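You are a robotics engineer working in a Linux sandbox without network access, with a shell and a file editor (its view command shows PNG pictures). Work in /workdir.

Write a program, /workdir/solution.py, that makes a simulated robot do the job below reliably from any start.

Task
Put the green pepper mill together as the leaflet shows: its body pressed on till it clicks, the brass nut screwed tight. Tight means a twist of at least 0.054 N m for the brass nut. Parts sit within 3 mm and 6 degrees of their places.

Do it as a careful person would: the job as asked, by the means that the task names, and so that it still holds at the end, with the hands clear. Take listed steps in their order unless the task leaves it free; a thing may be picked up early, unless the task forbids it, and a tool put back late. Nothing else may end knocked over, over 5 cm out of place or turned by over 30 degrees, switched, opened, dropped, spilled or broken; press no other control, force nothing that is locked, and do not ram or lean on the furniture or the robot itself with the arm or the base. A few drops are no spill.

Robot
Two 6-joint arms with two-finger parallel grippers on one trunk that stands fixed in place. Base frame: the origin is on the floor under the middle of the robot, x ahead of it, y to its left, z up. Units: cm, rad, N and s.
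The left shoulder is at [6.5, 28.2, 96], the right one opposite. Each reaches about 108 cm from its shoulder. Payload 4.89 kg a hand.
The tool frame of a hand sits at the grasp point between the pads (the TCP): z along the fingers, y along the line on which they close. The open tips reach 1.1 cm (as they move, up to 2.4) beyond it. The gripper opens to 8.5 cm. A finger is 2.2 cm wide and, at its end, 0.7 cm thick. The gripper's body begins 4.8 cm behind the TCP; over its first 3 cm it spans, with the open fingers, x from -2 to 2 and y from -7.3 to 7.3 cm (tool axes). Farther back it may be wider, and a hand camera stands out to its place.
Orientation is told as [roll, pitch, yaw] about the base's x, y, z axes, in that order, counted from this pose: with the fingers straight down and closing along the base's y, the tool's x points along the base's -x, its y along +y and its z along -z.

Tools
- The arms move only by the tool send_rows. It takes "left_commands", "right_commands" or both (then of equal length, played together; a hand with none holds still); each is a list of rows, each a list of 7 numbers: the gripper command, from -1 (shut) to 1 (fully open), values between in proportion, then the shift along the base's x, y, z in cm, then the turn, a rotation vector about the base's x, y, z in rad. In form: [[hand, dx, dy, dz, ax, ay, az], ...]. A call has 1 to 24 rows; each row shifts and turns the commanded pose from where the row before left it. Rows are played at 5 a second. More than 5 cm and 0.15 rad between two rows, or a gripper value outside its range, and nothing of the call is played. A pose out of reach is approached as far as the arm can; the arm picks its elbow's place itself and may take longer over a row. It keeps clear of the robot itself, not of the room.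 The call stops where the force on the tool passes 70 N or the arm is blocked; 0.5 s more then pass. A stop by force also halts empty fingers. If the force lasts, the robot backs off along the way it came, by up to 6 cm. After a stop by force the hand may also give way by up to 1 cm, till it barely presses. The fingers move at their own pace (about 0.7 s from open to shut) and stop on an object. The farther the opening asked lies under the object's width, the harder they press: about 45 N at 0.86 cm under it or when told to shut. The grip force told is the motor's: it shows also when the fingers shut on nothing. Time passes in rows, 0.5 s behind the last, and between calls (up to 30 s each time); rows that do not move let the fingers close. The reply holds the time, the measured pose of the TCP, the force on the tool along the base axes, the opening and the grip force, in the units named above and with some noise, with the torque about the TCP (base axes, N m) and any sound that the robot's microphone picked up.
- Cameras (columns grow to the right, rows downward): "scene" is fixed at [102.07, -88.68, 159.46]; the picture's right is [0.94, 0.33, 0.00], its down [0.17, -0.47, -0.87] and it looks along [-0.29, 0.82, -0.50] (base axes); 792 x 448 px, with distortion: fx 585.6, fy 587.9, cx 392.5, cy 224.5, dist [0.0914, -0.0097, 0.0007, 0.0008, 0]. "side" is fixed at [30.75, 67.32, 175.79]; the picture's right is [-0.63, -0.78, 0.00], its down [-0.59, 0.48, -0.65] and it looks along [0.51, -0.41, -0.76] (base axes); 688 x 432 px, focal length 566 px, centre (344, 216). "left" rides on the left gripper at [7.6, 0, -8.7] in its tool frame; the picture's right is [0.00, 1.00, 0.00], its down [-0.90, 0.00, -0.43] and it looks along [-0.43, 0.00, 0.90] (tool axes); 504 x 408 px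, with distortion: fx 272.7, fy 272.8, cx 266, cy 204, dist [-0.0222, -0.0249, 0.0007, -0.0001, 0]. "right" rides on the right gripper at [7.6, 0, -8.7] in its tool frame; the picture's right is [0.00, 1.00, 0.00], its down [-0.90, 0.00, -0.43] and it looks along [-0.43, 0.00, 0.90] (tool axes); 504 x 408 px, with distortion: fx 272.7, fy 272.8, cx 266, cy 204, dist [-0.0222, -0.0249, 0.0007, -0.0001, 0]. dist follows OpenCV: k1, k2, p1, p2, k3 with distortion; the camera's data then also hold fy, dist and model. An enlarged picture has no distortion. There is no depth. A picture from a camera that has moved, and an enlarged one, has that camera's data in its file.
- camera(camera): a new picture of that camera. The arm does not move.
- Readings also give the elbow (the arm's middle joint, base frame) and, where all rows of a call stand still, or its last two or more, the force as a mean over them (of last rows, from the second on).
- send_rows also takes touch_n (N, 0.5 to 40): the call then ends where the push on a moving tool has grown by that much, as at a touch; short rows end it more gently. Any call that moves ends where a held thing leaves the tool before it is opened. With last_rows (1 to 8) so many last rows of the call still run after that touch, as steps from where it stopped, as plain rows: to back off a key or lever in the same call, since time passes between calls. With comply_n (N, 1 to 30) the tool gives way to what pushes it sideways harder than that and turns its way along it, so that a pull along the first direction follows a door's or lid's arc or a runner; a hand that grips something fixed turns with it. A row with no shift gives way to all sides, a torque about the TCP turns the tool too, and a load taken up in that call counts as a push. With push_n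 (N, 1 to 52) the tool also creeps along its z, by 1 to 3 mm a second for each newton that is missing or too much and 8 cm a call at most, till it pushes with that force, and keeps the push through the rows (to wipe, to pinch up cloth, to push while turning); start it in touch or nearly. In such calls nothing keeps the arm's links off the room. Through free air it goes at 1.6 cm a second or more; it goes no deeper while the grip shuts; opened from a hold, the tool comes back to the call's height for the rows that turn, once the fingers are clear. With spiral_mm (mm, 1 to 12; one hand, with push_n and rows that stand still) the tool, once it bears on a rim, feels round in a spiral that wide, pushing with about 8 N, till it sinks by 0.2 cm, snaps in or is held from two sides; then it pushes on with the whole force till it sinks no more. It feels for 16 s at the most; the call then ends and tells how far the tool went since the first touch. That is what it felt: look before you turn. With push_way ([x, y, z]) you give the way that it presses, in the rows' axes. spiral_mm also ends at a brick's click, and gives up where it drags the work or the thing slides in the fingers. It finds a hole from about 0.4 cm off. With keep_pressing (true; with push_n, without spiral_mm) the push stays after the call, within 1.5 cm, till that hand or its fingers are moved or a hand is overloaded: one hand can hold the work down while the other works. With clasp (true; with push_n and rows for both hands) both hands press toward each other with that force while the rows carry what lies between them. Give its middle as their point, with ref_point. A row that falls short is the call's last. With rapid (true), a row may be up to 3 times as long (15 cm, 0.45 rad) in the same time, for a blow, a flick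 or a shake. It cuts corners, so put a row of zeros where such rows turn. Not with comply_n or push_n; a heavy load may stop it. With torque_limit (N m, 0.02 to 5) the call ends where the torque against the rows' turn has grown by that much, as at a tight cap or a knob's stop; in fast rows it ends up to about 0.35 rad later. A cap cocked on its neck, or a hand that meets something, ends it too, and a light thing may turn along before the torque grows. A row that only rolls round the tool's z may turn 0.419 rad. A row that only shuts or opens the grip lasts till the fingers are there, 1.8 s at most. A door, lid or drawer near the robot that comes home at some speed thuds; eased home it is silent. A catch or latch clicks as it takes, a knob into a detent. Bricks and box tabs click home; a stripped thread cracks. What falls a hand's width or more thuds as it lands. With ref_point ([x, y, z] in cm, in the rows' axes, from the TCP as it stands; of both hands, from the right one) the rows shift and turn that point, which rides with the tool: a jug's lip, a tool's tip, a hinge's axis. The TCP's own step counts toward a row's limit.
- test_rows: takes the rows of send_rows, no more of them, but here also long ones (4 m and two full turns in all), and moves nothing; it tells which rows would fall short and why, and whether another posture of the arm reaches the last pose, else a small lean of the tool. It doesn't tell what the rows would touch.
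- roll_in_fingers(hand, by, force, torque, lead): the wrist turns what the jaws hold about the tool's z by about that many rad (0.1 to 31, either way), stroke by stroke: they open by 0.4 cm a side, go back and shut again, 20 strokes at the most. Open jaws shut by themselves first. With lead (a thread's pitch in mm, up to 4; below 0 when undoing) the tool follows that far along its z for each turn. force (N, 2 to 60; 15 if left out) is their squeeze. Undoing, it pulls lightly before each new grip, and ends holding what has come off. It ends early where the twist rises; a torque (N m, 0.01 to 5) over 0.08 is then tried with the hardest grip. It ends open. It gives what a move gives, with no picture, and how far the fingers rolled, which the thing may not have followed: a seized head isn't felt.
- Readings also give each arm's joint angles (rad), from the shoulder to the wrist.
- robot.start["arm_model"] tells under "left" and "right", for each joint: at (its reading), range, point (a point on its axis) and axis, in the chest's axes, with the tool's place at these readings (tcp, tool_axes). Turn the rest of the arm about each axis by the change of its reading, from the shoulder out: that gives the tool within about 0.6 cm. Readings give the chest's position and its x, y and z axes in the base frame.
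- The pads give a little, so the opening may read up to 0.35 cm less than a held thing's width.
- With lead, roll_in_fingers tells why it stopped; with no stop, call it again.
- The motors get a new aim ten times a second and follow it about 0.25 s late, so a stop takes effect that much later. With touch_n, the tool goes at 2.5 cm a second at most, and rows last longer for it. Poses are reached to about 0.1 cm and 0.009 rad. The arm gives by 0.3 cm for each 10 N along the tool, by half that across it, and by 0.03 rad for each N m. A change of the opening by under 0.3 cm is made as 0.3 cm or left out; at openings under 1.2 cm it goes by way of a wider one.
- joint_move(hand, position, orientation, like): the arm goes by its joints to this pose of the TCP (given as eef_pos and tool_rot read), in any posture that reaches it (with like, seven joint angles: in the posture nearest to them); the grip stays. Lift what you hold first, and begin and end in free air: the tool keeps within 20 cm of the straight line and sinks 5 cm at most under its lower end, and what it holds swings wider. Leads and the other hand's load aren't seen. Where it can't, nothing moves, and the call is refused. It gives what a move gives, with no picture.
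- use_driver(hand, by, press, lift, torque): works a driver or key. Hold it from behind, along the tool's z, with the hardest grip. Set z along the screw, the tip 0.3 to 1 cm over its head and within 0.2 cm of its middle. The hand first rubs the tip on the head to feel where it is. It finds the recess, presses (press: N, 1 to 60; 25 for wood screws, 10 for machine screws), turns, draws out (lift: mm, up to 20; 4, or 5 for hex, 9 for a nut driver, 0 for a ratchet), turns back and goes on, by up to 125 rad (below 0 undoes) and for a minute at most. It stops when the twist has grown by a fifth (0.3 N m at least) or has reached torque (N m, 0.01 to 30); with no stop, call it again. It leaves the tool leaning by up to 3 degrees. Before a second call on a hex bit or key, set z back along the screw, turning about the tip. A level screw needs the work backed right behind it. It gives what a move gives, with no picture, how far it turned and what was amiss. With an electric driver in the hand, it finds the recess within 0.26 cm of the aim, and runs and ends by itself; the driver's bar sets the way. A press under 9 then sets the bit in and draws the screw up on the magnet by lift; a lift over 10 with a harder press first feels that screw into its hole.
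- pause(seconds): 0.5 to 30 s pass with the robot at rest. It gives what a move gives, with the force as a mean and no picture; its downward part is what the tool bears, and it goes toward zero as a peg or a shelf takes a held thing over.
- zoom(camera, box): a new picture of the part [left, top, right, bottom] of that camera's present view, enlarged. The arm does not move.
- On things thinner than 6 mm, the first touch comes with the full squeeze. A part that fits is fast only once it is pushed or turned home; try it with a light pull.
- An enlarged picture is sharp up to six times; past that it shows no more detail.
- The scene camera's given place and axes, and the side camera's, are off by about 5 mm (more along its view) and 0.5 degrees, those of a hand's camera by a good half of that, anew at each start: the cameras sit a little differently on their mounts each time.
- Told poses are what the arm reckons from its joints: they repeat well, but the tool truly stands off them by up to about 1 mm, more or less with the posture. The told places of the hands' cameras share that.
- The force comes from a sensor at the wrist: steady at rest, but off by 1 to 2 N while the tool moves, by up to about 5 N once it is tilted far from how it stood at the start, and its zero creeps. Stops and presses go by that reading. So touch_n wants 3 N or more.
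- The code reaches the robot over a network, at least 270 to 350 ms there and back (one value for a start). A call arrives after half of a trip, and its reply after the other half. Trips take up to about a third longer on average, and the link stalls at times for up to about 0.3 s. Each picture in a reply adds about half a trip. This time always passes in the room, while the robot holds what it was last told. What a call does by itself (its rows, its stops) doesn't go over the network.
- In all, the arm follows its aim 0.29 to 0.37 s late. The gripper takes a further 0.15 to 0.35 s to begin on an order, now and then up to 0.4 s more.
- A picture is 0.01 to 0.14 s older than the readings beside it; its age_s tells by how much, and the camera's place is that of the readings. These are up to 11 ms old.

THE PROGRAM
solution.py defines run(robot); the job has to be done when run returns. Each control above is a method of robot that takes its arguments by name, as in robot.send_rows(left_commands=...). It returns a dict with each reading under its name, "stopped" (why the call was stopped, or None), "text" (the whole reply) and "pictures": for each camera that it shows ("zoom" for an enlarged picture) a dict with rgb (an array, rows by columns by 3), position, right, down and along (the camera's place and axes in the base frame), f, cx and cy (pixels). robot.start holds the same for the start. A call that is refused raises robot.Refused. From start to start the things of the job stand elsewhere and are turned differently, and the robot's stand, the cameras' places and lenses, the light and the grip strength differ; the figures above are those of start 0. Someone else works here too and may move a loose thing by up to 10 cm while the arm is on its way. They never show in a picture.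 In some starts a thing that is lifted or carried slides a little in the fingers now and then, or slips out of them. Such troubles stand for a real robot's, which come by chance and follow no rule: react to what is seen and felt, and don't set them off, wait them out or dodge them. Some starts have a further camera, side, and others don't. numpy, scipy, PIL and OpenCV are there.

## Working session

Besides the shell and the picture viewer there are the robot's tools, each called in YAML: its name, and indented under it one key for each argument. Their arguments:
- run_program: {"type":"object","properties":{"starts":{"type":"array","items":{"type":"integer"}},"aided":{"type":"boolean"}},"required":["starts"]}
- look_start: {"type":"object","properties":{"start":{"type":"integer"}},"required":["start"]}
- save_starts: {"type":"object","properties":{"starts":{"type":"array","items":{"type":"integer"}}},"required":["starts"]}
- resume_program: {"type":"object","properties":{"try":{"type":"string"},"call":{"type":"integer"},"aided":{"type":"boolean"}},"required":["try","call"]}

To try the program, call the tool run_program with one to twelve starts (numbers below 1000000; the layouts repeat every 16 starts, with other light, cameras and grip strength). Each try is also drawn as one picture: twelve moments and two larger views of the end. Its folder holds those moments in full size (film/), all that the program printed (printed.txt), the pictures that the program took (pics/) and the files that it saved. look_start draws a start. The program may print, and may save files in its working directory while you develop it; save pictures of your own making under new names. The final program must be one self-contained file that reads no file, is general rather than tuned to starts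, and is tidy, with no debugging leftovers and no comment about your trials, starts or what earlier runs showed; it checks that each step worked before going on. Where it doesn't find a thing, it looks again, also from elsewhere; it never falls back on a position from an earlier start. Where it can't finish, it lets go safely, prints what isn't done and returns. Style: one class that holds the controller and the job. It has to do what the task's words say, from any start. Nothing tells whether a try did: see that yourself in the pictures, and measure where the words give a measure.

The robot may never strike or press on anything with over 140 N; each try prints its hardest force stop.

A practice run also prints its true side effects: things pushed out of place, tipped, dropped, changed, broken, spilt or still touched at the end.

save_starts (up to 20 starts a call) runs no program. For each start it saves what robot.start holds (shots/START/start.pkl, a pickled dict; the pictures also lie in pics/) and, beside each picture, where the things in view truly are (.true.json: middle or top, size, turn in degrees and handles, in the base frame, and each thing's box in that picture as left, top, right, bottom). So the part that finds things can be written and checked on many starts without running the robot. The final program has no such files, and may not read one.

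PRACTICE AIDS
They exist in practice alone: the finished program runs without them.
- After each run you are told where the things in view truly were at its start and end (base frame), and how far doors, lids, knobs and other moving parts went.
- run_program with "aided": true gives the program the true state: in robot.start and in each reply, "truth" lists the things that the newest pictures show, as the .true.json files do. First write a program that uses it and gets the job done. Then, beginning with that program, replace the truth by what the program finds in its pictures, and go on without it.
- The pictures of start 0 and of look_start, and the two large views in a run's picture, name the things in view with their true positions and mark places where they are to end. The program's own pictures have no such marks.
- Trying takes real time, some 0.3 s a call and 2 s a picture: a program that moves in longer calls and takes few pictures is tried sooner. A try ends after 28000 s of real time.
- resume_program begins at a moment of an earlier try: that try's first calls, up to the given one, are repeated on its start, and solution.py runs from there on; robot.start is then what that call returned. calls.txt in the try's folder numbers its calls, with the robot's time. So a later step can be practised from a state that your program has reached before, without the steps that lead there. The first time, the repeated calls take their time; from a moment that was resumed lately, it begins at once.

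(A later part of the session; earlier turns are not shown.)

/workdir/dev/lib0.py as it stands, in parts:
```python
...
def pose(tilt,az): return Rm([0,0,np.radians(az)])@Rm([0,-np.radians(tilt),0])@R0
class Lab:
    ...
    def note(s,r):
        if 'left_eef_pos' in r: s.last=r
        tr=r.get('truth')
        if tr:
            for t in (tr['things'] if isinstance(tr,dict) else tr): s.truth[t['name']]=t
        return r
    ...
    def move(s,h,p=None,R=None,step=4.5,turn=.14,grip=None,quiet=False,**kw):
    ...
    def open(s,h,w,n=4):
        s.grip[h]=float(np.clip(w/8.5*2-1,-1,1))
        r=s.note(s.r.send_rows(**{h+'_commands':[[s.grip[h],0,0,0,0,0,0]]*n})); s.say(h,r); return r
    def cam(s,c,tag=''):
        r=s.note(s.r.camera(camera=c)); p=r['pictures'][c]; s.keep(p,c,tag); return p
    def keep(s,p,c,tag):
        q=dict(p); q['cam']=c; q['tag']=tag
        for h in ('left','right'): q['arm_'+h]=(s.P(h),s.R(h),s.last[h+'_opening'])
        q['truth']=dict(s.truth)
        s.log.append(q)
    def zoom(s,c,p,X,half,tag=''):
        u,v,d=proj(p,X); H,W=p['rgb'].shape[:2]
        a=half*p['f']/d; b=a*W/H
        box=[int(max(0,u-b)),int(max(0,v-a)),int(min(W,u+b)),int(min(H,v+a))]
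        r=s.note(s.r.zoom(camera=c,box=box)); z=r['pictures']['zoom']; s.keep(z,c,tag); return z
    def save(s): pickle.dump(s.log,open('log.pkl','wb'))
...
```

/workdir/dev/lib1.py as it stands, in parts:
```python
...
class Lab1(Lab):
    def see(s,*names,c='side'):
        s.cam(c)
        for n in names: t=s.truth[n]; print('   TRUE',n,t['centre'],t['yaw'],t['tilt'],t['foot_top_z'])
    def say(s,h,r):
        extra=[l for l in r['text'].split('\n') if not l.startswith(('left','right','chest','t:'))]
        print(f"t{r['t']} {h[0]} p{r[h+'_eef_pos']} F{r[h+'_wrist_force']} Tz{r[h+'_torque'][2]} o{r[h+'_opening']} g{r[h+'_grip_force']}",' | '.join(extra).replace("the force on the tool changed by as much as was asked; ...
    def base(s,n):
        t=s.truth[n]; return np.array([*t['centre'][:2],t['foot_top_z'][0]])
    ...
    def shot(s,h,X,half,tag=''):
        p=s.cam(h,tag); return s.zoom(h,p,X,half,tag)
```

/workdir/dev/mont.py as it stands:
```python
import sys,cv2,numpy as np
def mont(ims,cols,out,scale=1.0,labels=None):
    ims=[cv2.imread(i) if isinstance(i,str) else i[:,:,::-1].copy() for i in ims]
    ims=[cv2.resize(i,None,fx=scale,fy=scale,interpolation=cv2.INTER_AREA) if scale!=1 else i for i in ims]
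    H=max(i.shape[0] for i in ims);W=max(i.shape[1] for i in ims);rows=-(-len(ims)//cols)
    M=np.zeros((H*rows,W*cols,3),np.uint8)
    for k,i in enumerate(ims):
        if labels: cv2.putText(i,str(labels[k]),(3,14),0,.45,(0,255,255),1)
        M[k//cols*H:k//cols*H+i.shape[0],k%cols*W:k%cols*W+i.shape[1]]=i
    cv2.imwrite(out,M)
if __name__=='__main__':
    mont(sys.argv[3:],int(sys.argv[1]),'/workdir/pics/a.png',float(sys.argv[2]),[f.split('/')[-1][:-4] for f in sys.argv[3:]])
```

resume_program:
  try: "008_start10"
  call: 192
  aided: true

```text
start 10: the program ran to its end; ended at 445 s after 36 calls; force stops 0; side effects: gm head is still touched; picture: runs/009_start10/film.png
truly, at the start (base frame, cm): mill foot middle [63.8, -3.9, 91.3], turned 6.0 degrees; mill shaft middle [79.4, -3.7, 99.7], turned -109.0 degrees; grinding ring middle [62.1, 15.1, 90.9], turned 112.0 degrees; mill spring middle [66.5, -18.5, 91.2], turned 66.0 degrees; shaft guide middle [64.1, 3.9, 91.3], turned 87.0 degrees; green mill top middle [71.9, 13.9, 92.2], turned 121.0 degrees; green mill body middle [80.0, 14.0, 95.6], turned -90.0 degrees; brass nut middle [74.1, 5.2, 90.8], turned -17.0 degrees; leaflet middle [71.4, 42.8, 103.3], turned -88.0 degrees; shaft rack middle [79.4, -3.7, 90.9], turned -109.0 degrees; salt mill nut middle [98.0, 39.0, 108.4], turned to 0.0 degrees (shut 0.0, open 180.0); salt mill head middle [98.0, 39.0, 105.2], turned to 0.0 degrees (shut 0.0, open 360.0)
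truly, at the end (base frame, cm): mill foot middle [69.0, -9.0, 91.3], turned 6.0 degrees; mill shaft middle [69.0, -9.0, 99.6], turned -105.0 degrees; green mill top middle [69.0, -9.0, 105.3], turned 87.0 degrees; green mill body middle [69.0, -9.0, 97.2], turned -127.0 degrees; brass nut middle [69.0, -9.0, 108.4], turned 68.0 degrees; shaft rack middle [79.4, -3.7, 90.9], turned -109.0 degrees; dish cloth middle [71.7, -33.2, 90.1], its own corners [[59.6, -20.8, 90.3], [59.1, -44.5, 90.1], [83.0, -45.1, 90.1], [83.5, -21.4, 90.1]], 100% lying open; oven glove middle [95.1, -33.9, 91.4], turned -85.0 degrees
truly, parts that move: salt mill nut turns from 0 (shut) to 180 (open) degrees: 0 at the start, 0 to 0 on the way, 0 at the end; salt mill head turns from 0 (shut) to 360 (open) degrees: 0 at the start, 0 to 0 on the way, 0 at the end
276.5 l p[74.16, 5.2, 92.77] F[0.9, 0.3, 0.0] Tz-0.01 o2.13 g37.4 stops so far: 1, the hardest at 76 N
t278.0 l p[74.1, 5.2, 95.75] F[0.9, 0.9, 0.2] Tz-0.02 o2.13 g38.0 stops so far: 1, the hardest at 76 N
   TRUE brass nut [74.1, 5.2, 93.8] -17.0 0 [93.0, 94.6]
t282.7 l p[69.14, -9.0, 113.73] F[1.1, -0.2, 0.0] Tz0.01 o2.13 g37.9 stops so far: 1, the hardest at 76 N
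t286.2 r p[59.17, -15.82, 106.32] F[-2.1, -1.0, -1.9] Tz-0.08 o8.48 g0.0 stops so far: 1, the hardest at 76 N
t288.7 r p[68.12, -9.67, 105.44] F[-2.1, -1.3, -1.5] Tz-0.05 o8.48 g0.0 stops so far: 1, the hardest at 76 N
t291.3 r p[68.11, -9.68, 105.44] F[-2.3, -1.0, -1.9] Tz-0.08 o5.43 g37.5 stops so far: 1, the hardest at 76 N
   TRUE green mill top [69.0, -9.0, 105.3] 87.0 0 [103.1, 107.5]
   TRUE mill shaft [69.0, -9.0, 99.6] -91.0 0 [90.6, 108.6]
   TRUE mill foot [69.0, -9.0, 91.3] 6.0 0 [90.0, 92.6]
t294.9 l p[69.04, -9.0, 111.12] F[1.1, 0.6, 0.7] Tz0.0 o2.13 g37.8 stops so far: 1, the hardest at 76 N | stopped in row 11 (left hand): touch
   TRUE brass nut [69.0, -9.0, 108.8] -36.0 0 [108.0, 109.6]
   TRUE mill shaft [69.0, -9.0, 99.6] -91.0 0 [90.5, 108.6]
t338.7 l p[69.09, -8.98, 110.99] F[0.7, -0.2, -0.1] Tz-0.01 o3.24 g0.1 stops so far: 1, the hardest at 76 N | fingers rolled: 12.008 | strokes: 5
['stopped', 'text', 't', 'chest position', 'chest axes', 'stops so far', 'fingers rolled', 'strokes', 'truth', 'pictures']
   TRUE brass nut [69.0, -9.0, 108.7] 0.0 0 [107.9, 109.5]
   TRUE mill shaft [69.0, -9.0, 99.6] -106.0 0 [90.5, 108.6]
   TRUE green mill top [69.0, -9.0, 105.3] 87.0 0 [103.1, 107.5]
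t390.8 l p[69.11, -8.94, 110.92] F[0.2, 0.1, 0.2] Tz0.0 o3.24 g0.0 stops so far: 1, the hardest at 76 N | fingers rolled: 12.008 | strokes: 5
['stopped', 'text', 't', 'chest position', 'chest axes', 'stops so far', 'fingers rolled', 'strokes', 'truth', 'pictures']
   TRUE brass nut [69.0, -9.0, 108.5] 34.0 0 [107.7, 109.3]
   TRUE mill shaft [69.0, -9.0, 99.6] -105.0 0 [90.5, 108.6]
   TRUE green mill top [69.0, -9.0, 105.3] 87.0 0 [103.1, 107.5]
t443.9 l p[69.09, -9.01, 110.81] F[0.5, -0.3, 0.2] Tz0.0 o3.24 g0.0 stops so far: 1, the hardest at 76 N | fingers rolled: 12.008 | strokes: 5
['stopped', 'text', 't', 'chest position', 'chest axes', 'stops so far', 'fingers rolled', 'strokes', 'truth', 'pictures']
   TRUE brass nut [69.0, -9.0, 108.4] 68.0 0 [107.6, 109.2]
   TRUE mill shaft [69.0, -9.0, 99.6] -105.0 0 [90.5, 108.6]
   TRUE green mill top [69.0, -9.0, 105.3] 87.0 0 [103.1, 107.5]
```

```bash
cd /workdir; tail -1 runs/009_start10/calls.txt; cat > dev/e7.py <<'E'
def run(robot):
    L=Lab1(robot); L.grip['right']=-1
    try:
        h='left';g='right'
        L.see('mill foot'); F=L.base('mill foot')
        for tq in (.07,.07,.1,.15,.25,.4):
            r=L.note(robot.roll_in_fingers(hand=h,by=16. if tq<.08 else 2.,force=15,torque=tq,lead=.7)); print(tq,end=' '); L.say(h,r); print(r['left_torque'],r['right_torque'],r['left_tool_rot'])
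            L.see('brass nut','mill shaft','green mill top')
            L.shot(g,F+[0,0,18],2.2,'nut on')
    finally: L.save()
E
cat dev/lib0.py dev/lib1.py dev/e7.py > solution.py
```

```text
228 445.1 s zoom
```

resume_program:
  try: "009_start10"
  call: 228
  aided: true

```text
start 10: the program ran to its end; ended at 545 s after 25 calls; force stops 0; side effects: gm head is still touched; picture: runs/010_start10/film.png
truly, at the start (base frame, cm): mill foot middle [63.8, -3.9, 91.3], turned 6.0 degrees; mill shaft middle [79.4, -3.7, 99.7], turned -109.0 degrees; grinding ring middle [62.1, 15.1, 90.9], turned 112.0 degrees; mill spring middle [66.5, -18.5, 91.2], turned 66.0 degrees; shaft guide middle [64.1, 3.9, 91.3], turned 87.0 degrees; green mill top middle [71.9, 13.9, 92.2], turned 121.0 degrees; green mill body middle [80.0, 14.0, 95.6], turned -90.0 degrees; brass nut middle [74.1, 5.2, 90.8], turned -17.0 degrees; leaflet middle [71.4, 42.8, 103.3], turned -88.0 degrees; shaft rack middle [79.4, -3.7, 90.9], turned -109.0 degrees; salt mill nut middle [98.0, 39.0, 108.4], turned to 0.0 degrees (shut 0.0, open 180.0); salt mill head middle [98.0, 39.0, 105.2], turned to 0.0 degrees (shut 0.0, open 360.0)
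truly, at the end (base frame, cm): mill foot middle [69.0, -9.0, 91.3], turned 6.0 degrees; mill shaft middle [69.0, -9.0, 99.6], turned -169.0 degrees; green mill top middle [69.0, -9.0, 105.3], turned 88.0 degrees; green mill body middle [69.0, -9.0, 97.2], turned -127.0 degrees; brass nut middle [69.0, -9.0, 108.3], turned -116.0 degrees; shaft rack middle [79.4, -3.7, 90.9], turned -109.0 degrees; dish cloth middle [71.7, -33.2, 90.1], its own corners [[59.6, -20.8, 90.3], [59.1, -44.5, 90.1], [83.0, -45.1, 90.1], [83.5, -21.4, 90.1]], 100% lying open; oven glove middle [95.1, -33.9, 91.4], turned -85.0 degrees
truly, parts that move: salt mill nut turns from 0 (shut) to 180 (open) degrees: 0 at the start, 0 to 0 on the way, 0 at the end; salt mill head turns from 0 (shut) to 360 (open) degrees: 0 at the start, 0 to 0 on the way, 0 at the end
orque asked for
[0.04, 0.11, 0.0] [0.18, -0.19, -0.05] [-0.014, -0.016, 0.267]
   TRUE brass nut [69.0, -9.0, 108.3] -52.0 0 [107.5, 109.1]
   TRUE mill shaft [69.0, -9.0, 99.6] -105.0 0 [90.5, 108.6]
   TRUE green mill top [69.0, -9.0, 105.3] 88.0 0 [103.1, 107.5]
0.07 t484.4 l p[68.89, -8.91, 110.5] F[0.6, -0.3, -0.4] Tz0.01 o3.27 g0.0 stops so far: 1, the hardest at 76 N | fingers rolled: 0.017 | strokes: 2 | stopped: the twist at the wrist rose to the torque asked for
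[0.04, 0.07, 0.01] [0.19, -0.19, -0.02] [-0.014, -0.016, 0.148]
   TRUE brass nut [69.0, -9.0, 108.3] -52.0 0 [107.5, 109.1]
   TRUE mill shaft [69.0, -9.0, 99.6] -105.0 0 [90.5, 108.6]
   TRUE green mill top [69.0, -9.0, 105.3] 88.0 0 [103.1, 107.5]
0.1 t498.9 l p[68.87, -8.89, 110.5] F[0.4, 0.1, 0.4] Tz0.0 o3.35 g0.0 stops so far: 1, the hardest at 76 N | fingers rolled: 0.017 | strokes: 2 | stopped: the twist at the wrist rose to the torque asked for
[-0.03, 0.05, 0.0] [0.19, -0.2, -0.07] [-0.01, -0.017, -0.017]
   TRUE brass nut [69.0, -9.0, 108.3] -52.0 0 [107.5, 109.1]
   TRUE mill shaft [69.0, -9.0, 99.6] -106.0 0 [90.5, 108.6]
   TRUE green mill top [69.0, -9.0, 105.3] 88.0 0 [103.1, 107.5]
0.15 t513.7 l p[68.88, -8.86, 110.51] F[0.4, -0.3, 0.6] Tz0.0 o3.24 g0.0 stops so far: 1, the hardest at 76 N | fingers rolled: 0.244 | strokes: 2 | stopped: the twist at the wrist rose to the torque asked for
[0.03, 0.06, 0.0] [0.16, -0.17, -0.06] [-0.007, -0.019, -0.316]
   TRUE brass nut [69.0, -9.0, 108.3] -52.0 0 [107.5, 109.1]
   TRUE mill shaft [69.0, -9.0, 99.6] -105.0 0 [90.6, 108.6]
   TRUE green mill top [69.0, -9.0, 105.3] 88.0 0 [103.1, 107.5]
0.25 t532.1 l p[68.95, -8.84, 110.53] F[0.7, 0.4, -0.2] Tz0.0 o3.35 g0.0 stops so far: 1, the hardest at 76 N | fingers rolled: 0.873 | strokes: 2 | stopped: the twist at the wrist rose to the torque asked for
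[-0.07, 0.09, 0.0] [0.17, -0.15, -0.14] [0.002, -0.019, -0.915]
   TRUE brass nut [69.0, -9.0, 108.3] -47.0 0 [107.5, 109.1]
   TRUE mill shaft [69.0, -9.0, 99.6] -101.0 0 [90.6, 108.6]
   TRUE green mill top [69.0, -9.0, 105.3] 88.0 0 [103.1, 107.5]
0.4 t543.5 l p[69.04, -8.92, 110.51] F[0.8, -0.1, 0.2] Tz0.0 o3.27 g0.0 stops so far: 1, the hardest at 76 N | fingers rolled: 2.007 | strokes: 2
[0.0, 0.1, 0.0] [0.15, -0.16, -0.09] [0.014, 0.01, -2.915]
   TRUE brass nut [69.0, -9.0, 108.3] -116.0 0 [107.5, 109.1]
   TRUE mill shaft [69.0, -9.0, 99.6] -169.0 0 [90.5, 108.6]
   TRUE green mill top [69.0, -9.0, 105.3] 88.0 0 [103.1, 107.5]
```

```bash
cd /workdir; head -3 runs/010_start10/printed.txt | cut -c1-300; cat runs/010_start10/calls.txt | tail -25 | tr '\n' ';'; python3 dev/mont.py 4 1 $(ls runs/009_start10/pics/*zoom.png|tail -5|head -3) $(ls runs/010_start10/pics/*zoom.png|tail -1)
```

```text
   TRUE mill foot [69.0, -9.0, 91.3] 6.0 0 [90.0, 92.6]
0.07 t470.2 l p[68.9, -8.94, 110.48] F[0.8, -0.3, 0.1] Tz0.0 o3.24 g0.1 stops so far: 1, the hardest at 76 N | fingers rolled: 1.937 | strokes: 3 | stopped: the twist at the wrist rose to the torque asked for
[0.04, 0.11, 0.0] [0.18, -0.19, -0.05] [-0.014, -0.016, 0.267]
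229 445.5 s camera;230 470.2 s roll_in_fingers;231 470.6 s camera;232 471.0 s camera;233 471.4 s zoom;234 484.4 s roll_in_fingers;235 484.7 s camera;236 485.1 s camera;237 485.6 s zoom;238 498.9 s roll_in_fingers;239 499.2 s camera;240 499.7 s camera;241 500.1 s zoom;242 513.7 s roll_in_fingers;243 514.1 s camera;244 514.5 s camera;245 515.0 s zoom;246 532.1 s roll_in_fingers;247 532.4 s camera;248 532.8 s camera;249 533.2 s zoom;250 543.5 s roll_in_fingers;251 543.9 s camera;252 544.4 s camera;253 544.9 s zoom;
```

View /workdir/pics/a.png

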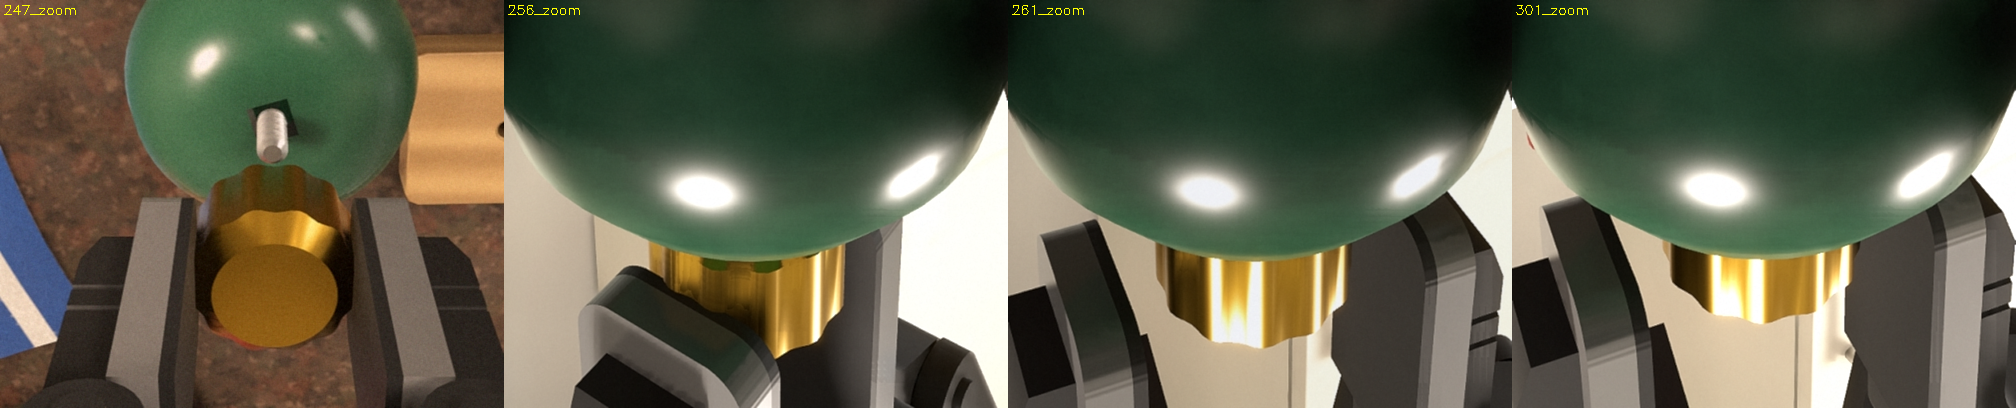

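```bash
cd /workdir; cat > dev/e8.py <<'E'
def run(robot):
    L=Lab1(robot); L.grip['right']=-1
    try:
        h='left';g='right'
        L.see('brass nut','mill shaft','green mill top')
        L.open(h,0,5)
        L.see('brass nut','mill shaft','green mill top')
        for k in range(14):
            r=L.note(robot.send_rows(left_commands=[[-1,0,0,0,0,0,.075]]+[[-1,0,0,0,0,0,0]]*4)); L.cam('side')
            print(k,r['left_tool_rot'][2],r['left_torque'],r['right_torque'],[L.truth[n]['yaw'] for n in ('brass nut','mill shaft','green mill top')])
        for k in range(14):
            r=L.note(robot.send_rows(left_commands=[[-1,0,0,0,0,0,-.075]]+[[-1,0,0,0,0,0,0]]*4)); L.cam('side')
            print(k,r['left_tool_rot'][2],r['left_torque'],r['right_torque'],[L.truth[n]['yaw'] for n in ('brass nut','mill shaft','green mill top')])
    finally: L.save()
E
cat dev/lib0.py dev/lib1.py dev/e8.py > solution.py
```

```text
(no output)
```

resume_program:
  try: "010_start10"
  call: 241
  aided: true

```text
start 10: the program crashed; ended at 501 s after 1 calls; force stops 0; side effects: gm head is still touched; picture: runs/011_start10/film.png
truly, at the start (base frame, cm): mill foot middle [63.8, -3.9, 91.3], turned 6.0 degrees; mill shaft middle [79.4, -3.7, 99.7], turned -109.0 degrees; grinding ring middle [62.1, 15.1, 90.9], turned 112.0 degrees; mill spring middle [66.5, -18.5, 91.2], turned 66.0 degrees; shaft guide middle [64.1, 3.9, 91.3], turned 87.0 degrees; green mill top middle [71.9, 13.9, 92.2], turned 121.0 degrees; green mill body middle [80.0, 14.0, 95.6], turned -90.0 degrees; brass nut middle [74.1, 5.2, 90.8], turned -17.0 degrees; leaflet middle [71.4, 42.8, 103.3], turned -88.0 degrees; shaft rack middle [79.4, -3.7, 90.9],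 turned -109.0 degrees; salt mill nut middle [98.0, 39.0, 108.4], turned to 0.0 degrees (shut 0.0, open 180.0); salt mill head middle [98.0, 39.0, 105.2], turned to 0.0 degrees (shut 0.0, open 360.0)
truly, at the end (base frame, cm): mill foot middle [69.0, -9.0, 91.3], turned 6.0 degrees; green mill top middle [69.0, -9.0, 105.3], turned 88.0 degrees; green mill body middle [69.0, -9.0, 97.2], turned -127.0 degrees; brass nut middle [69.0, -9.0, 108.3], turned -52.0 degrees; shaft rack middle [79.4, -3.7, 90.9], turned -109.0 degrees; dish cloth middle [71.7, -33.2, 90.1], its own corners [[59.6, -20.8, 90.3], [59.1, -44.5, 90.1], [83.0, -45.1, 90.1], [83.5, -21.4, 90.1]], 100% lying open; oven glove middle [95.1, -33.9, 91.4], turned -85.0 degrees
truly, parts that move: salt mill nut turns from 0 (shut) to 180 (open) degrees: 0 at the start, 0 to 0 on the way, 0 at the end; salt mill head turns from 0 (shut) to 360 (open) degrees: 0 at the start, 0 to 0 on the way, 0 at the end
   TRUE brass nut [69.0, -9.0, 108.3] -52.0 0 [107.5, 109.1]
Traceback (most recent call last):
  File "solution.py", line 88, in run
    L.see('brass nut','mill shaft','green mill top')
    ~~~~~^^^^^^^^^^^^^^^^^^^^^^^^^^^^^^^^^^^^^^^^^^^
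  File "solution.py", line 59, in see
    for n in names: t=s.truth[n]; print('   TRUE',n,t['centre'],t['yaw'],t['tilt'],t['foot_top_z'])
                      ~~~~~~~^^^
KeyError: 'mill shaft'
```

```bash
cd /workdir; cat runs/011_start10/printed.txt | cut -c1-130 | head -12
```

```text
   TRUE brass nut [69.0, -9.0, 108.3] -52.0 0 [107.5, 109.1]
Traceback (most recent call last):
  File "solution.py", line 88, in run
    L.see('brass nut','mill shaft','green mill top')
    ~~~~~^^^^^^^^^^^^^^^^^^^^^^^^^^^^^^^^^^^^^^^^^^^
  File "solution.py", line 59, in see
    for n in names: t=s.truth[n]; print('   TRUE',n,t['centre'],t['yaw'],t['tilt'],t['foot_top_z'])
                      ~~~~~~~^^^
```

```bash
cd /workdir; sed -i "s/h='left';g='right'/h='left';g='right'; L.cam('right')/; s/L.cam('side')/L.cam('right'); print(sorted(t['name'] for t in L.last['truth'] if 'shaft' in t['name'] or 'nut' in t['name']),end='')/" dev/e8.py; cat dev/lib0.py dev/lib1.py dev/e8.py > solution.py
```

```text
(no output)
```

resume_program:
  try: "010_start10"
  call: 241
  aided: true

```text
start 10: the program crashed; ended at 501 s after 2 calls; force stops 0; side effects: gm head is still touched; picture: runs/012_start10/film.png
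truly, at the start (base frame, cm): mill foot middle [63.8, -3.9, 91.3], turned 6.0 degrees; mill shaft middle [79.4, -3.7, 99.7], turned -109.0 degrees; grinding ring middle [62.1, 15.1, 90.9], turned 112.0 degrees; mill spring middle [66.5, -18.5, 91.2], turned 66.0 degrees; shaft guide middle [64.1, 3.9, 91.3], turned 87.0 degrees; green mill top middle [71.9, 13.9, 92.2], turned 121.0 degrees; green mill body middle [80.0, 14.0, 95.6], turned -90.0 degrees; brass nut middle [74.1, 5.2, 90.8], turned -17.0 degrees; leaflet middle [71.4, 42.8, 103.3], turned -88.0 degrees; shaft rack middle [79.4, -3.7, 90.9], turned -109.0 degrees; salt mill nut middle [98.0, 39.0, 108.4], turned to 0.0 degrees (shut 0.0, open 180.0); salt mill head middle [98.0, 39.0, 105.2], turned to 0.0 degrees (shut 0.0, open 360.0)
truly, at the end (base frame, cm): mill foot middle [69.0, -9.0, 91.3], turned 6.0 degrees; green mill top middle [69.0, -9.0, 105.3], turned 88.0 degrees; green mill body middle [69.0, -9.0, 97.2], turned -127.0 degrees; brass nut middle [69.0, -9.0, 108.3], turned -52.0 degrees; shaft rack middle [79.4, -3.7, 90.9], turned -109.0 degrees; dish cloth middle [71.7, -33.2, 90.1], its own corners [[59.6, -20.8, 90.3], [59.1, -44.5, 90.1], [83.0, -45.1, 90.1], [83.5, -21.4, 90.1]], 100% lying open; oven glove middle [95.1, -33.9, 91.4], turned -85.0 degrees
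truly, parts that move: salt mill nut turns from 0 (shut) to 180 (open) degrees: 0 at the start, 0 to 0 on the way, 0 at the end; salt mill head turns from 0 (shut) to 360 (open) degrees: 0 at the start, 0 to 0 on the way, 0 at the end
   TRUE brass nut [69.0, -9.0, 108.3] -52.0 0 [107.5, 109.1]
Traceback (most recent call last):
  File "solution.py", line 88, in run
    L.see('brass nut','mill shaft','green mill top')
    ~~~~~^^^^^^^^^^^^^^^^^^^^^^^^^^^^^^^^^^^^^^^^^^^
  File "solution.py", line 59, in see
    for n in names: t=s.truth[n]; print('   TRUE',n,t['centre'],t['yaw'],t['tilt'],t['foot_top_z'])
                      ~~~~~~~^^^
KeyError: 'mill shaft'
```

```bash
cd /workdir; cat runs/012_start10/printed.txt | cut -c1-130 | head -18
```

```text
   TRUE brass nut [69.0, -9.0, 108.3] -52.0 0 [107.5, 109.1]
Traceback (most recent call last):
  File "solution.py", line 88, in run
    L.see('brass nut','mill shaft','green mill top')
    ~~~~~^^^^^^^^^^^^^^^^^^^^^^^^^^^^^^^^^^^^^^^^^^^
  File "solution.py", line 59, in see
    for n in names: t=s.truth[n]; print('   TRUE',n,t['centre'],t['yaw'],t['tilt'],t['foot_top_z'])
                      ~~~~~~~^^^
KeyError: 'mill shaft'
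```

```bash
cd /workdir; cat > dev/e8.py <<'E'
def run(robot):
    L=Lab1(robot); L.grip['right']=-1
    try:
        h='left';g='right'
        L.open(h,0,5)
        for s,n in ((1,16),(-1,20)):
          for k in range(n):
            r=L.note(robot.send_rows(left_commands=[[-1,0,0,0,0,0,s*.075]]+[[-1,0,0,0,0,0,0]]*5)); L.cam('side')
            print(k,r['left_tool_rot'][2],r['left_torque'][2],r['right_torque'][2],[L.truth.get(n,{}).get('yaw') for n in ('brass nut','mill shaft','green mill top')])
    finally: L.save()
E
cat dev/lib0.py dev/lib1.py dev/e8.py > solution.py
```

```text
(no output)
```

resume_program:
  try: "010_start10"
  call: 241
  aided: true

```text
start 10: the program ran to its end; ended at 598 s after 73 calls; force stops 0; side effects: gm head is still touched; gm nut is still touched; picture: runs/013_start10/film.png
truly, at the start (base frame, cm): mill foot middle [63.8, -3.9, 91.3], turned 6.0 degrees; mill shaft middle [79.4, -3.7, 99.7], turned -109.0 degrees; grinding ring middle [62.1, 15.1, 90.9], turned 112.0 degrees; mill spring middle [66.5, -18.5, 91.2], turned 66.0 degrees; shaft guide middle [64.1, 3.9, 91.3], turned 87.0 degrees; green mill top middle [71.9, 13.9, 92.2], turned 121.0 degrees; green mill body middle [80.0, 14.0, 95.6], turned -90.0 degrees; brass nut middle [74.1, 5.2, 90.8], turned -17.0 degrees; leaflet middle [71.4, 42.8, 103.3], turned -88.0 degrees; shaft rack middle [79.4, -3.7, 90.9], turned -109.0 degrees; salt mill nut middle [98.0, 39.0, 108.4], turned to 0.0 degrees (shut 0.0, open 180.0); salt mill head middle [98.0, 39.0, 105.2], turned to 0.0 degrees (shut 0.0, open 360.0)
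truly, at the end (base frame, cm): mill foot middle [69.0, -9.0, 91.3], turned 6.0 degrees; green mill top middle [69.0, -9.0, 105.3], turned 88.0 degrees; green mill body middle [69.0, -9.0, 97.2], turned -127.0 degrees; brass nut middle [69.0, -9.0, 108.3], turned -63.0 degrees; shaft rack middle [79.4, -3.7, 90.9], turned -109.0 degrees; dish cloth middle [71.7, -33.2, 90.1], its own corners [[59.6, -20.8, 90.3], [59.1, -44.5, 90.1], [83.0, -45.1, 90.1], [83.5, -21.4, 90.1]], 100% lying open; oven glove middle [95.1, -33.9, 91.4], turned -85.0 degrees
truly, parts that move: salt mill nut turns from 0 (shut) to 180 (open) degrees: 0 at the start, 0 to 0 on the way, 0 at the end; salt mill head turns from 0 (shut) to 360 (open) degrees: 0 at the start, 0 to 0 on the way, 0 at the end
t503.1 l p[68.89, -8.91, 110.49] F[0.4, 0.3, 0.3] Tz0.0 o2.16 g37.9 stops so far: 1, the hardest at 76 N
0 0.056 -0.01 -0.07 [-48.0, None, 88.0]
1 0.131 -0.01 -0.04 [-43.0, None, 88.0]
2 0.212 -0.01 -0.09 [-39.0, None, 88.0]
3 0.284 0.0 -0.07 [-34.0, None, 88.0]
4 0.356 -0.01 -0.07 [-30.0, None, 88.0]
5 0.431 0.0 -0.02 [-26.0, None, 88.0]
6 0.506 -0.07 0.0 [-22.0, None, 88.0]
7 0.583 -0.08 0.01 [-17.0, None, 88.0]
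8 0.658 -0.1 0.07 [-13.0, None, 88.0]
9 0.731 -0.09 0.03 [-9.0, None, 88.0]
10 0.81 -0.07 0.02 [-4.0, None, 88.0]
11 0.885 -0.03 -0.02 [0.0, None, 88.0]
12 0.958 -0.01 -0.01 [4.0, None, 88.0]
13 1.033 -0.02 -0.07 [9.0, None, 88.0]
14 1.106 -0.01 -0.05 [13.0, None, 88.0]
15 1.184 -0.02 -0.05 [17.0, None, 88.0]
0 1.112 -0.01 -0.05 [13.0, None, 88.0]
1 1.037 -0.01 -0.07 [9.0, None, 88.0]
2 0.96 0.0 -0.11 [5.0, None, 88.0]
3 0.886 0.01 -0.07 [0.0, None, 88.0]
4 0.81 0.0 -0.1 [-4.0, None, 88.0]
5 0.737 0.01 -0.06 [-8.0, None, 88.0]
6 0.663 0.01 -0.1 [-12.0, None, 88.0]
7 0.59 0.01 -0.09 [-16.0, None, 88.0]
8 0.508 0.02 -0.12 [-21.0, None, 88.0]
9 0.435 0.01 -0.11 [-25.0, None, 88.0]
10 0.362 0.02 -0.11 [-29.0, None, 88.0]
11 0.285 0.04 -0.12 [-33.0, None, 88.0]
12 0.213 0.05 -0.14 [-37.0, None, 88.0]
13 0.138 0.07 -0.16 [-41.0, None, 88.0]
14 0.064 0.08 -0.15 [-45.0, None, 88.0]
15 -0.012 0.09 -0.17 [-49.0, None, 88.0]
16 -0.087 0.1 -0.19 [-53.0, None, 88.0]
17 -0.164 0.1 -0.18 [-57.0, None, 88.0]
18 -0.234 0.12 -0.23 [-60.0, None, 88.0]
19 -0.314 0.17 -0.26 [-63.0, None, 88.0]
```

```bash
cd /workdir; cat > dev/e9.py <<'E'
def run(robot):
    L=Lab1(robot)
    def box(c,b,tag):
        r=L.note(robot.zoom(camera=c,box=b)); L.keep(r['pictures']['zoom'],c,tag)
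    try:
        for h,s in (('left',1),('right',-1)):
            L.move(h,[38,28*s,121],pose(-25,0),quiet=True)
            box(h,[110,175,422,400],'open')
            L.open(h,0,1)
            box(h,[200,205,332,311],'shut')
            L.open(h,8.5,1)
        for h,s in (('right',-1),('left',1)):
            for i,(p,az) in enumerate((([58,8*s,120],0),([69,14*s,120],-50*s))):
                L.move(h,p,pose(0,az),quiet=True)
                pic=L.cam(h,f'survey{i}')
                if i==0:
                    box(h,[150,20,380,206],'tile')
            L.move(h,[38,28*s,121],pose(0,0),quiet=True)
    finally: L.save()
E
cat dev/lib0.py dev/lib1.py dev/e9.py > solution.py
```

```text
(no output)
```

run_program:
  starts: [0,1,2,3,4,5,6,7]
  aided: true

```text
start 0: the program ran to its end; ended at 33 s after 22 calls; force stops 0; side effects: none; picture: runs/014_start0/film.png
truly, at the start (base frame, cm): mill foot middle [82.5, 7.3, 91.3], turned -104.0 degrees; mill shaft middle [90.5, -10.0, 99.7], turned -90.0 degrees; grinding ring middle [87.2, 19.5, 90.9], turned -161.0 degrees; mill spring middle [81.2, -18.9, 91.2], turned -92.0 degrees; shaft guide middle [71.6, 19.5, 91.3], turned 53.0 degrees; green mill top middle [72.6, 3.8, 92.2], turned 130.0 degrees; green mill body middle [78.8, -9.2, 92.7], turned 110.0 degrees; brass nut middle [83.5, 0.8, 90.8], turned 7.0 degrees; dish cloth middle [81.7, -33.2, 90.1], its own corners [[69.6, -20.8, 90.3], [69.1, -44.4, 90.1], [93.0, -45.1, 90.1], [93.5, -21.4, 90.1]], 100% lying open; shaft rack middle [90.5, -10.0, 90.9], turned -90.0 degrees; leaflet middle [82.2, 46.9, 103.3], turned -89.0 degrees
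truly, at the end (base frame, cm): mill foot middle [82.5, 7.3, 91.3], turned -104.0 degrees; mill shaft middle [90.5, -10.0, 99.7], turned -90.0 degrees; grinding ring middle [87.2, 19.5, 90.9], turned -161.0 degrees; mill spring middle [81.2, -18.9, 91.2], turned -92.0 degrees; shaft guide middle [71.6, 19.5, 91.3], turned 53.0 degrees; green mill top middle [72.6, 3.8, 92.2], turned 130.0 degrees; green mill body middle [78.8, -9.2, 92.7], turned 110.0 degrees; brass nut middle [83.5, 0.8, 90.8], turned 7.0 degrees
t4.4 l p[38.01, 27.96, 121.07] F[0.9, -0.9, 0.8] Tz-0.05 o0.0 g36.4 
t7.2 l p[38.01, 27.96, 121.07] F[0.6, -0.8, 0.8] Tz-0.05 o8.52 g0.1 
t12.4 r p[38.02, -28.01, 121.05] F[0.3, 1.2, -0.9] Tz0.05 o0.0 g36.2 
t15.1 r p[38.02, -28.01, 121.05] F[0.6, 1.1, -1.0] Tz0.07 o8.52 g0.0

start 1: the program ran to its end; ended at 33 s after 22 calls; force stops 0; side effects: none; picture: runs/014_start1/film.png
truly, at the start (base frame, cm): mill foot middle [71.3, 0.0, 91.3], turned -156.0 degrees; mill shaft middle [75.5, -10.0, 99.7], turned -90.0 degrees; grinding ring middle [73.6, -17.8, 90.9], turned -76.0 degrees; mill spring middle [64.6, -3.7, 91.2], turned -131.0 degrees; shaft guide middle [61.8, -9.8, 91.3], turned 154.0 degrees; green mill top middle [72.0, 11.0, 92.2], turned -32.0 degrees; green mill body middle [56.5, 17.5, 92.7], turned -53.0 degrees; brass nut middle [60.1, -16.7, 90.8], turned -128.0 degrees; dish cloth middle [66.7, -33.2, 90.1], its own corners [[54.6, -20.8, 90.3], [54.1, -44.5, 90.1], [78.0, -45.1, 90.1], [78.5, -21.4, 90.1]], 100% lying open; shaft rack middle [75.5, -10.0, 90.9], turned -90.0 degrees; leaflet middle [65.2, 46.9, 103.3], turned -88.0 degrees
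truly, at the end (base frame, cm): mill foot middle [71.3, 0.0, 91.3], turned -156.0 degrees; mill shaft middle [75.5, -10.0, 99.7], turned -90.0 degrees; grinding ring middle [73.6, -17.8, 90.9], turned -76.0 degrees; mill spring middle [64.6, -3.7, 91.2], turned -131.0 degrees; shaft guide middle [61.8, -9.8, 91.3], turned 154.0 degrees; green mill top middle [72.0, 11.0, 92.2], turned -32.0 degrees; green mill body middle [56.5, 17.5, 92.7], turned -53.0 degrees; brass nut middle [60.1, -16.7, 90.8], turned -128.0 degrees; leaflet middle [65.2, 46.9, 103.3], turned -88.0 degrees; dish cloth middle [66.7, -33.2, 90.1], its own corners [[54.6, -20.8, 90.3], [54.1, -44.5, 90.1], [78.0, -45.1, 90.1], [78.5, -21.4, 90.1]], 100% lying open
truly, parts that move: salt mill nut turns from 0 (shut) to 180 (open) degrees: 0 at the start, 0 to 0 on the way, 0 at the end; salt mill head turns from 0 (shut) to 360 (open) degrees: 0 at the start, 0 to 0 on the way, 0 at the end
t4.5 l p[38.0, 28.03, 121.01] F[1.7, 0.2, 0.1] Tz0.02 o0.0 g26.2 
t7.2 l p[38.0, 28.03, 121.01] F[1.3, 0.3, 0.4] Tz0.03 o8.53 g0.0 
t11.9 r p[38.03, -27.98, 120.98] F[0.2, 0.7, -0.4] Tz0.08 o0.0 g23.3 
t14.7 r p[38.03, -27.98, 120.98] F[-0.1, 0.5, -0.5] Tz0.06 o8.53 g0.1

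start 2: the program ran to its end; ended at 33 s after 22 calls; force stops 0; side effects: none; picture: runs/014_start2/film.png
truly, at the start (base frame, cm): mill foot middle [81.8, 5.8, 91.3], turned -6.0 degrees; mill shaft middle [85.5, -5.0, 99.7], turned -90.0 degrees; grinding ring middle [65.0, 17.0, 90.9], turned 167.0 degrees; mill spring middle [75.0, -0.5, 91.2], turned 56.0 degrees; shaft guide middle [68.1, -4.2, 91.3], turned -24.0 degrees; green mill top middle [74.2, 15.2, 92.2], turned -161.0 degrees; green mill body middle [67.1, 5.8, 92.7], turned 168.0 degrees; brass nut middle [84.5, 23.0, 90.8], turned -151.0 degrees; dish cloth middle [76.7, -28.2, 90.1], its own corners [[64.6, -15.8, 90.3], [64.1, -39.4, 90.1], [88.0, -40.1, 90.1], [88.5, -16.4, 90.1]], 100% lying open; leaflet middle [75.3, 50.7, 103.3], turned -87.0 degrees; shaft rack middle [85.5, -5.0, 90.9], turned -90.0 degrees
truly, at the end (base frame, cm): mill foot middle [81.8, 5.8, 91.3], turned -6.0 degrees; mill shaft middle [85.5, -5.0, 99.7], turned -90.0 degrees; grinding ring middle [65.0, 17.0, 90.9], turned 167.0 degrees; mill spring middle [75.0, -0.5, 91.2], turned 56.0 degrees; shaft guide middle [68.1, -4.2, 91.3], turned -24.0 degrees; green mill top middle [74.2, 15.2, 92.2], turned -161.0 degrees; green mill body middle [67.1, 5.8, 92.7], turned 168.0 degrees; brass nut middle [84.5, 23.0, 90.8], turned -151.0 degrees
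t4.3 l p[38.0, 27.97, 120.96] F[-0.5, -0.5, -0.1] Tz-0.01 o0.0 g20.8 
t7.0 l p[38.0, 27.97, 120.96] F[-0.7, -0.2, -0.4] Tz0.01 o8.51 g0.0 
t11.6 r p[37.99, -27.97, 121.0] F[-0.6, 0.4, -0.6] Tz0.01 o0.0 g31.7 
t14.1 r p[37.99, -27.97, 121.0] F[-0.3, 0.2, -0.6] Tz-0.01 o8.48 g0.1

start 3: the program ran to its end; ended at 32 s after 22 calls; force stops 0; side effects: none; picture: runs/014_start3/film.png
truly, at the start (base frame, cm): mill foot middle [78.2, -2.4, 91.3], turned 174.0 degrees; mill shaft middle [71.8, -11.9, 99.7], turned -98.0 degrees; grinding ring middle [70.0, -22.2, 90.9], turned 29.0 degrees; mill spring middle [71.8, -5.4, 91.2], turned 11.0 degrees; shaft guide middle [79.5, -10.3, 91.3], turned 3.0 degrees; green mill top middle [69.2, 11.5, 92.2], turned 39.0 degrees; green mill body middle [79.9, 10.8, 92.7], turned -49.0 degrees; brass nut middle [67.6, 3.0, 90.8], turned 62.0 degrees; shaft rack middle [71.8, -11.9, 90.9], turned -98.0 degrees; dish cloth middle [76.7, -38.2, 90.1], its own corners [[64.6, -25.8, 90.3], [64.1, -49.4, 90.1], [88.0, -50.1, 90.1], [88.5, -26.4, 90.1]], 100% lying open
truly, at the end (base frame, cm): mill foot middle [78.2, -2.4, 91.3], turned 174.0 degrees; mill shaft middle [71.8, -11.9, 99.7], turned -98.0 degrees; grinding ring middle [70.0, -22.2, 90.9], turned 29.0 degrees; mill spring middle [71.8, -5.4, 91.2], turned 11.0 degrees; shaft guide middle [79.5, -10.3, 91.3], turned 3.0 degrees; green mill top middle [69.2, 11.5, 92.2], turned 39.0 degrees; green mill body middle [79.9, 10.8, 92.7], turned -49.0 degrees; brass nut middle [67.6, 3.0, 90.8], turned 62.0 degrees
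truly, parts that move: salt mill nut turns from 0 (shut) to 180 (open) degrees: 0 at the start, 0 to 0 on the way, 0 at the end; salt mill head turns from 0 (shut) to 360 (open) degrees: 0 at the start, 0 to 0 on the way, 0 at the end
t4.5 l p[37.99, 27.98, 121.01] F[0.1, 0.7, 0.5] Tz0.04 o0.0 g25.7 
t7.1 l p[37.99, 27.98, 121.01] F[0.1, 0.7, 0.5] Tz0.03 o8.48 g0.1 
t11.4 r p[38.02, -27.96, 121.04] F[0.1, -0.8, -1.2] Tz-0.06 o0.0 g35.3 
t14.1 r p[38.02, -27.96, 121.04] F[0.3, -0.5, -0.8] Tz-0.04 o8.51 g0.0

start 4: the program ran to its end; ended at 33 s after 22 calls; force stops 0; side effects: none; picture: runs/014_start4/film.png
truly, at the start (base frame, cm): mill foot middle [82.7, 0.9, 91.3], turned 141.0 degrees; mill shaft middle [82.0, -15.8, 99.7], turned -126.0 degrees; grinding ring middle [80.2, -7.2, 90.9], turned 165.0 degrees; mill spring middle [83.5, 8.2, 91.2], turned -85.0 degrees; shaft guide middle [70.9, 17.3, 91.3], turned 174.0 degrees; green mill top middle [72.0, -12.0, 92.2], turned -112.0 degrees; green mill body middle [84.6, 15.1, 92.7], turned -169.0 degrees; brass nut middle [73.1, 4.2, 90.8], turned -156.0 degrees; shaft rack middle [82.0, -15.8, 90.9], turned -126.0 degrees; dish cloth middle [81.7, -33.2, 90.1], its own corners [[69.6, -20.8, 90.3], [69.1, -44.4, 90.1], [93.0, -45.1, 90.1], [93.5, -21.4, 90.1]], 100% lying open; leaflet middle [83.0, 44.0, 103.3], turned -90.0 degrees
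truly, at the end (base frame, cm): mill foot middle [82.7, 0.9, 91.3], turned 141.0 degrees; mill shaft middle [82.0, -15.8, 99.7], turned -126.0 degrees; grinding ring middle [80.2, -7.2, 90.9], turned 165.0 degrees; mill spring middle [83.5, 8.2, 91.2], turned -85.0 degrees; shaft guide middle [70.9, 17.3, 91.3], turned 174.0 degrees; green mill top middle [72.0, -12.0, 92.2], turned -112.0 degrees; green mill body middle [84.6, 15.1, 92.7], turned -169.0 degrees; brass nut middle [73.1, 4.2, 90.8], turned -156.0 degrees
t4.4 l p[37.98, 28.01, 120.98] F[1.6, -0.2, 0.6] Tz0.02 o0.0 g25.9 
t7.0 l p[37.98, 28.01, 120.98] F[1.3, -0.1, 0.7] Tz0.02 o8.52 g0.0 
t11.6 r p[37.92, -27.95, 121.03] F[0.4, -0.3, 0.4] Tz-0.01 o0.0 g26.7 
t14.4 r p[37.92, -27.95, 121.03] F[0.4, -0.3, 0.4] Tz-0.01 o8.52 g0.0

start 5: the program ran to its end; ended at 32 s after 22 calls; force stops 0; side effects: none; picture: runs/014_start5/film.png
truly, at the start (base frame, cm): mill foot middle [71.5, -4.8, 91.3], turned 35.0 degrees; mill shaft middle [72.2, -25.5, 99.7], turned -103.0 degrees; grinding ring middle [73.2, -16.5, 90.9], turned -54.0 degrees; mill spring middle [62.6, -2.3, 91.2], turned 59.0 degrees; shaft guide middle [62.4, -18.2, 91.3], turned 137.0 degrees; green mill top middle [57.0, -3.1, 92.2], turned -80.0 degrees; green mill body middle [71.9, 6.0, 95.6], turned -101.0 degrees; brass nut middle [61.8, -25.2, 90.8], turned 106.0 degrees; leaflet middle [66.2, 32.8, 103.3], turned -89.0 degrees; salt mill nut middle [93.0, 29.0, 108.4], turned to 0.0 degrees (shut 0.0, open 180.0); salt mill head middle [93.0, 29.0, 105.2], turned to 0.0 degrees (shut 0.0, open 360.0); shaft rack middle [72.2, -25.5, 90.9], turned -103.0 degrees
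truly, at the end (base frame, cm): mill foot middle [71.5, -4.8, 91.3], turned 35.0 degrees; mill shaft middle [72.2, -25.5, 99.7], turned -103.0 degrees; grinding ring middle [73.2, -16.5, 90.9], turned -54.0 degrees; mill spring middle [62.6, -2.3, 91.2], turned 59.0 degrees; shaft guide middle [62.4, -18.2, 91.3], turned 137.0 degrees; green mill top middle [57.0, -3.1, 92.2], turned -80.0 degrees; green mill body middle [71.9, 6.0, 95.6], turned -101.0 degrees; brass nut middle [61.8, -25.2, 90.8], turned 106.0 degrees; leaflet middle [66.2, 32.8, 103.3], turned -89.0 degrees; dish cloth middle [66.7, -43.2, 90.1], its own corners [[54.6, -30.8, 90.3], [54.1, -54.5, 90.1], [78.0, -55.1, 90.1], [78.5, -31.4, 90.1]], 100% lying open
truly, parts that move: salt mill nut turns from 0 (shut) to 180 (open) degrees: 0 at the start, 0 to 0 on the way, 0 at the end; salt mill head turns from 0 (shut) to 360 (open) degrees: 0 at the start, 0 to 0 on the way, 0 at the end
t4.2 l p[37.98, 28.01, 121.0] F[1.2, 0.7, 1.2] Tz0.04 o0.0 g31.1 
t7.0 l p[37.98, 28.01, 121.0] F[0.7, 0.9, 1.3] Tz0.04 o8.51 g0.1 
t11.3 r p[37.97, -28.01, 121.03] F[0.1, 0.1, 0.1] Tz-0.01 o0.0 g27.7 
t14.1 r p[37.97, -28.01, 121.03] F[0.0, 0.1, 0.0] Tz-0.01 o8.48 g0.1

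start 6: the program ran to its end; ended at 31 s after 22 calls; force stops 0; side effects: none; picture: runs/014_start6/film.png
truly, at the start (base frame, cm): mill foot middle [72.0, 0.1, 91.3], turned 135.0 degrees; mill shaft middle [80.1, -12.1, 99.7], turned -83.0 degrees; grinding ring middle [68.9, -13.5, 90.9], turned -106.0 degrees; mill spring middle [65.0, 3.1, 91.2], turned -152.0 degrees; shaft guide middle [63.2, -7.1, 91.3], turned 58.0 degrees; green mill top middle [69.9, 9.9, 92.2], turned -93.0 degrees; green mill body middle [77.8, 14.2, 92.7], turned 89.0 degrees; brass nut middle [63.1, 16.4, 90.8], turned -13.0 degrees; leaflet middle [73.0, 44.0, 103.3], turned -90.0 degrees; dish cloth middle [71.7, -33.2, 90.1], its own corners [[59.6, -20.8, 90.3], [59.1, -44.5, 90.1], [83.0, -45.1, 90.1], [83.5, -21.4, 90.1]], 100% lying open; shaft rack middle [80.1, -12.1, 90.9], turned -83.0 degrees
truly, at the end (base frame, cm): mill foot middle [72.0, 0.1, 91.3], turned 135.0 degrees; mill shaft middle [80.1, -12.1, 99.7], turned -83.0 degrees; grinding ring middle [68.9, -13.5, 90.9], turned -106.0 degrees; mill spring middle [65.0, 3.1, 91.2], turned -152.0 degrees; shaft guide middle [63.2, -7.1, 91.3], turned 58.0 degrees; green mill top middle [69.9, 9.9, 92.2], turned -93.0 degrees; green mill body middle [77.8, 14.2, 92.7], turned 89.0 degrees; brass nut middle [63.1, 16.4, 90.8], turned -13.0 degrees; leaflet middle [73.0, 44.0, 103.3], turned -90.0 degrees
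truly, parts that move: salt mill nut turns from 0 (shut) to 180 (open) degrees: 0 at the start, 0 to 0 on the way, 0 at the end; salt mill head turns from 0 (shut) to 360 (open) degrees: 0 at the start, 0 to 0 on the way, 0 at the end
t4.2 l p[38.01, 28.0, 121.01] F[0.4, 0.1, -0.4] Tz-0.01 o0.0 g29.3 
t6.8 l p[38.01, 28.0, 121.01] F[0.5, 0.0, -0.3] Tz-0.01 o8.48 g0.1 
t11.2 r p[37.94, -27.96, 121.03] F[0.6, -0.7, 0.7] Tz-0.01 o0.0 g27.8 
t13.8 r p[37.94, -27.96, 121.03] F[0.4, -0.9, 0.5] Tz-0.03 o8.48 g0.3

start 7: the program ran to its end; ended at 33 s after 22 calls; force stops 0; side effects: none; picture: runs/014_start7/film.png
truly, at the start (base frame, cm): mill foot middle [76.4, 5.6, 91.3], turned -88.0 degrees; mill shaft middle [78.6, -4.8, 99.7], turned -103.0 degrees; grinding ring middle [70.1, -6.2, 90.9], turned -165.0 degrees; mill spring middle [71.2, -1.2, 91.2], turned -157.0 degrees; shaft guide middle [63.6, 0.4, 91.3], turned 133.0 degrees; green mill top middle [70.6, 16.2, 92.2], turned 166.0 degrees; green mill body middle [80.0, 14.0, 95.6], turned -90.0 degrees; brass nut middle [65.2, -18.6, 90.8], turned 117.0 degrees; dish cloth middle [71.7, -33.2, 90.1], its own corners [[59.6, -20.8, 90.3], [59.1, -44.5, 90.1], [83.0, -45.1, 90.1], [83.5, -21.4, 90.1]], 100% lying open; leaflet middle [71.0, 44.6, 103.3], turned -86.0 degrees; shaft rack middle [78.6, -4.8, 90.9], turned -103.0 degrees
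truly, at the end (base frame, cm): mill foot middle [76.4, 5.6, 91.3], turned -88.0 degrees; mill shaft middle [78.6, -4.8, 99.7], turned -103.0 degrees; grinding ring middle [70.1, -6.2, 90.9], turned -165.0 degrees; mill spring middle [71.2, -1.2, 91.2], turned -157.0 degrees; shaft guide middle [63.6, 0.4, 91.3], turned 133.0 degrees; green mill top middle [70.6, 16.2, 92.2], turned 166.0 degrees; green mill body middle [80.0, 14.0, 95.6], turned -90.0 degrees; brass nut middle [65.2, -18.6, 90.8], turned 117.0 degrees; leaflet middle [71.0, 44.6, 103.3], turned -86.0 degrees
truly, parts that move: salt mill nut turns from 0 (shut) to 180 (open) degrees: 0 at the start, 0 to 0 on the way, 0 at the end; salt mill head turns from 0 (shut) to 360 (open) degrees: 0 at the start, 0 to 0 on the way, 0 at the end
t4.5 l p[38.04, 28.01, 121.03] F[-1.0, 0.4, 0.8] Tz0.07 o0.0 g23.9 
t7.3 l p[38.04, 28.01, 121.03] F[-1.1, 0.7, 0.8] Tz0.09 o8.52 g0.2 
t11.8 r p[38.02, -27.99, 121.02] F[-0.8, 1.2, 0.9] Tz0.09 o0.0 g26.1 
t14.4 r p[38.02, -27.99, 121.01] F[-0.5, 1.2, 0.8] Tz0.09 o8.52 g0.0
```

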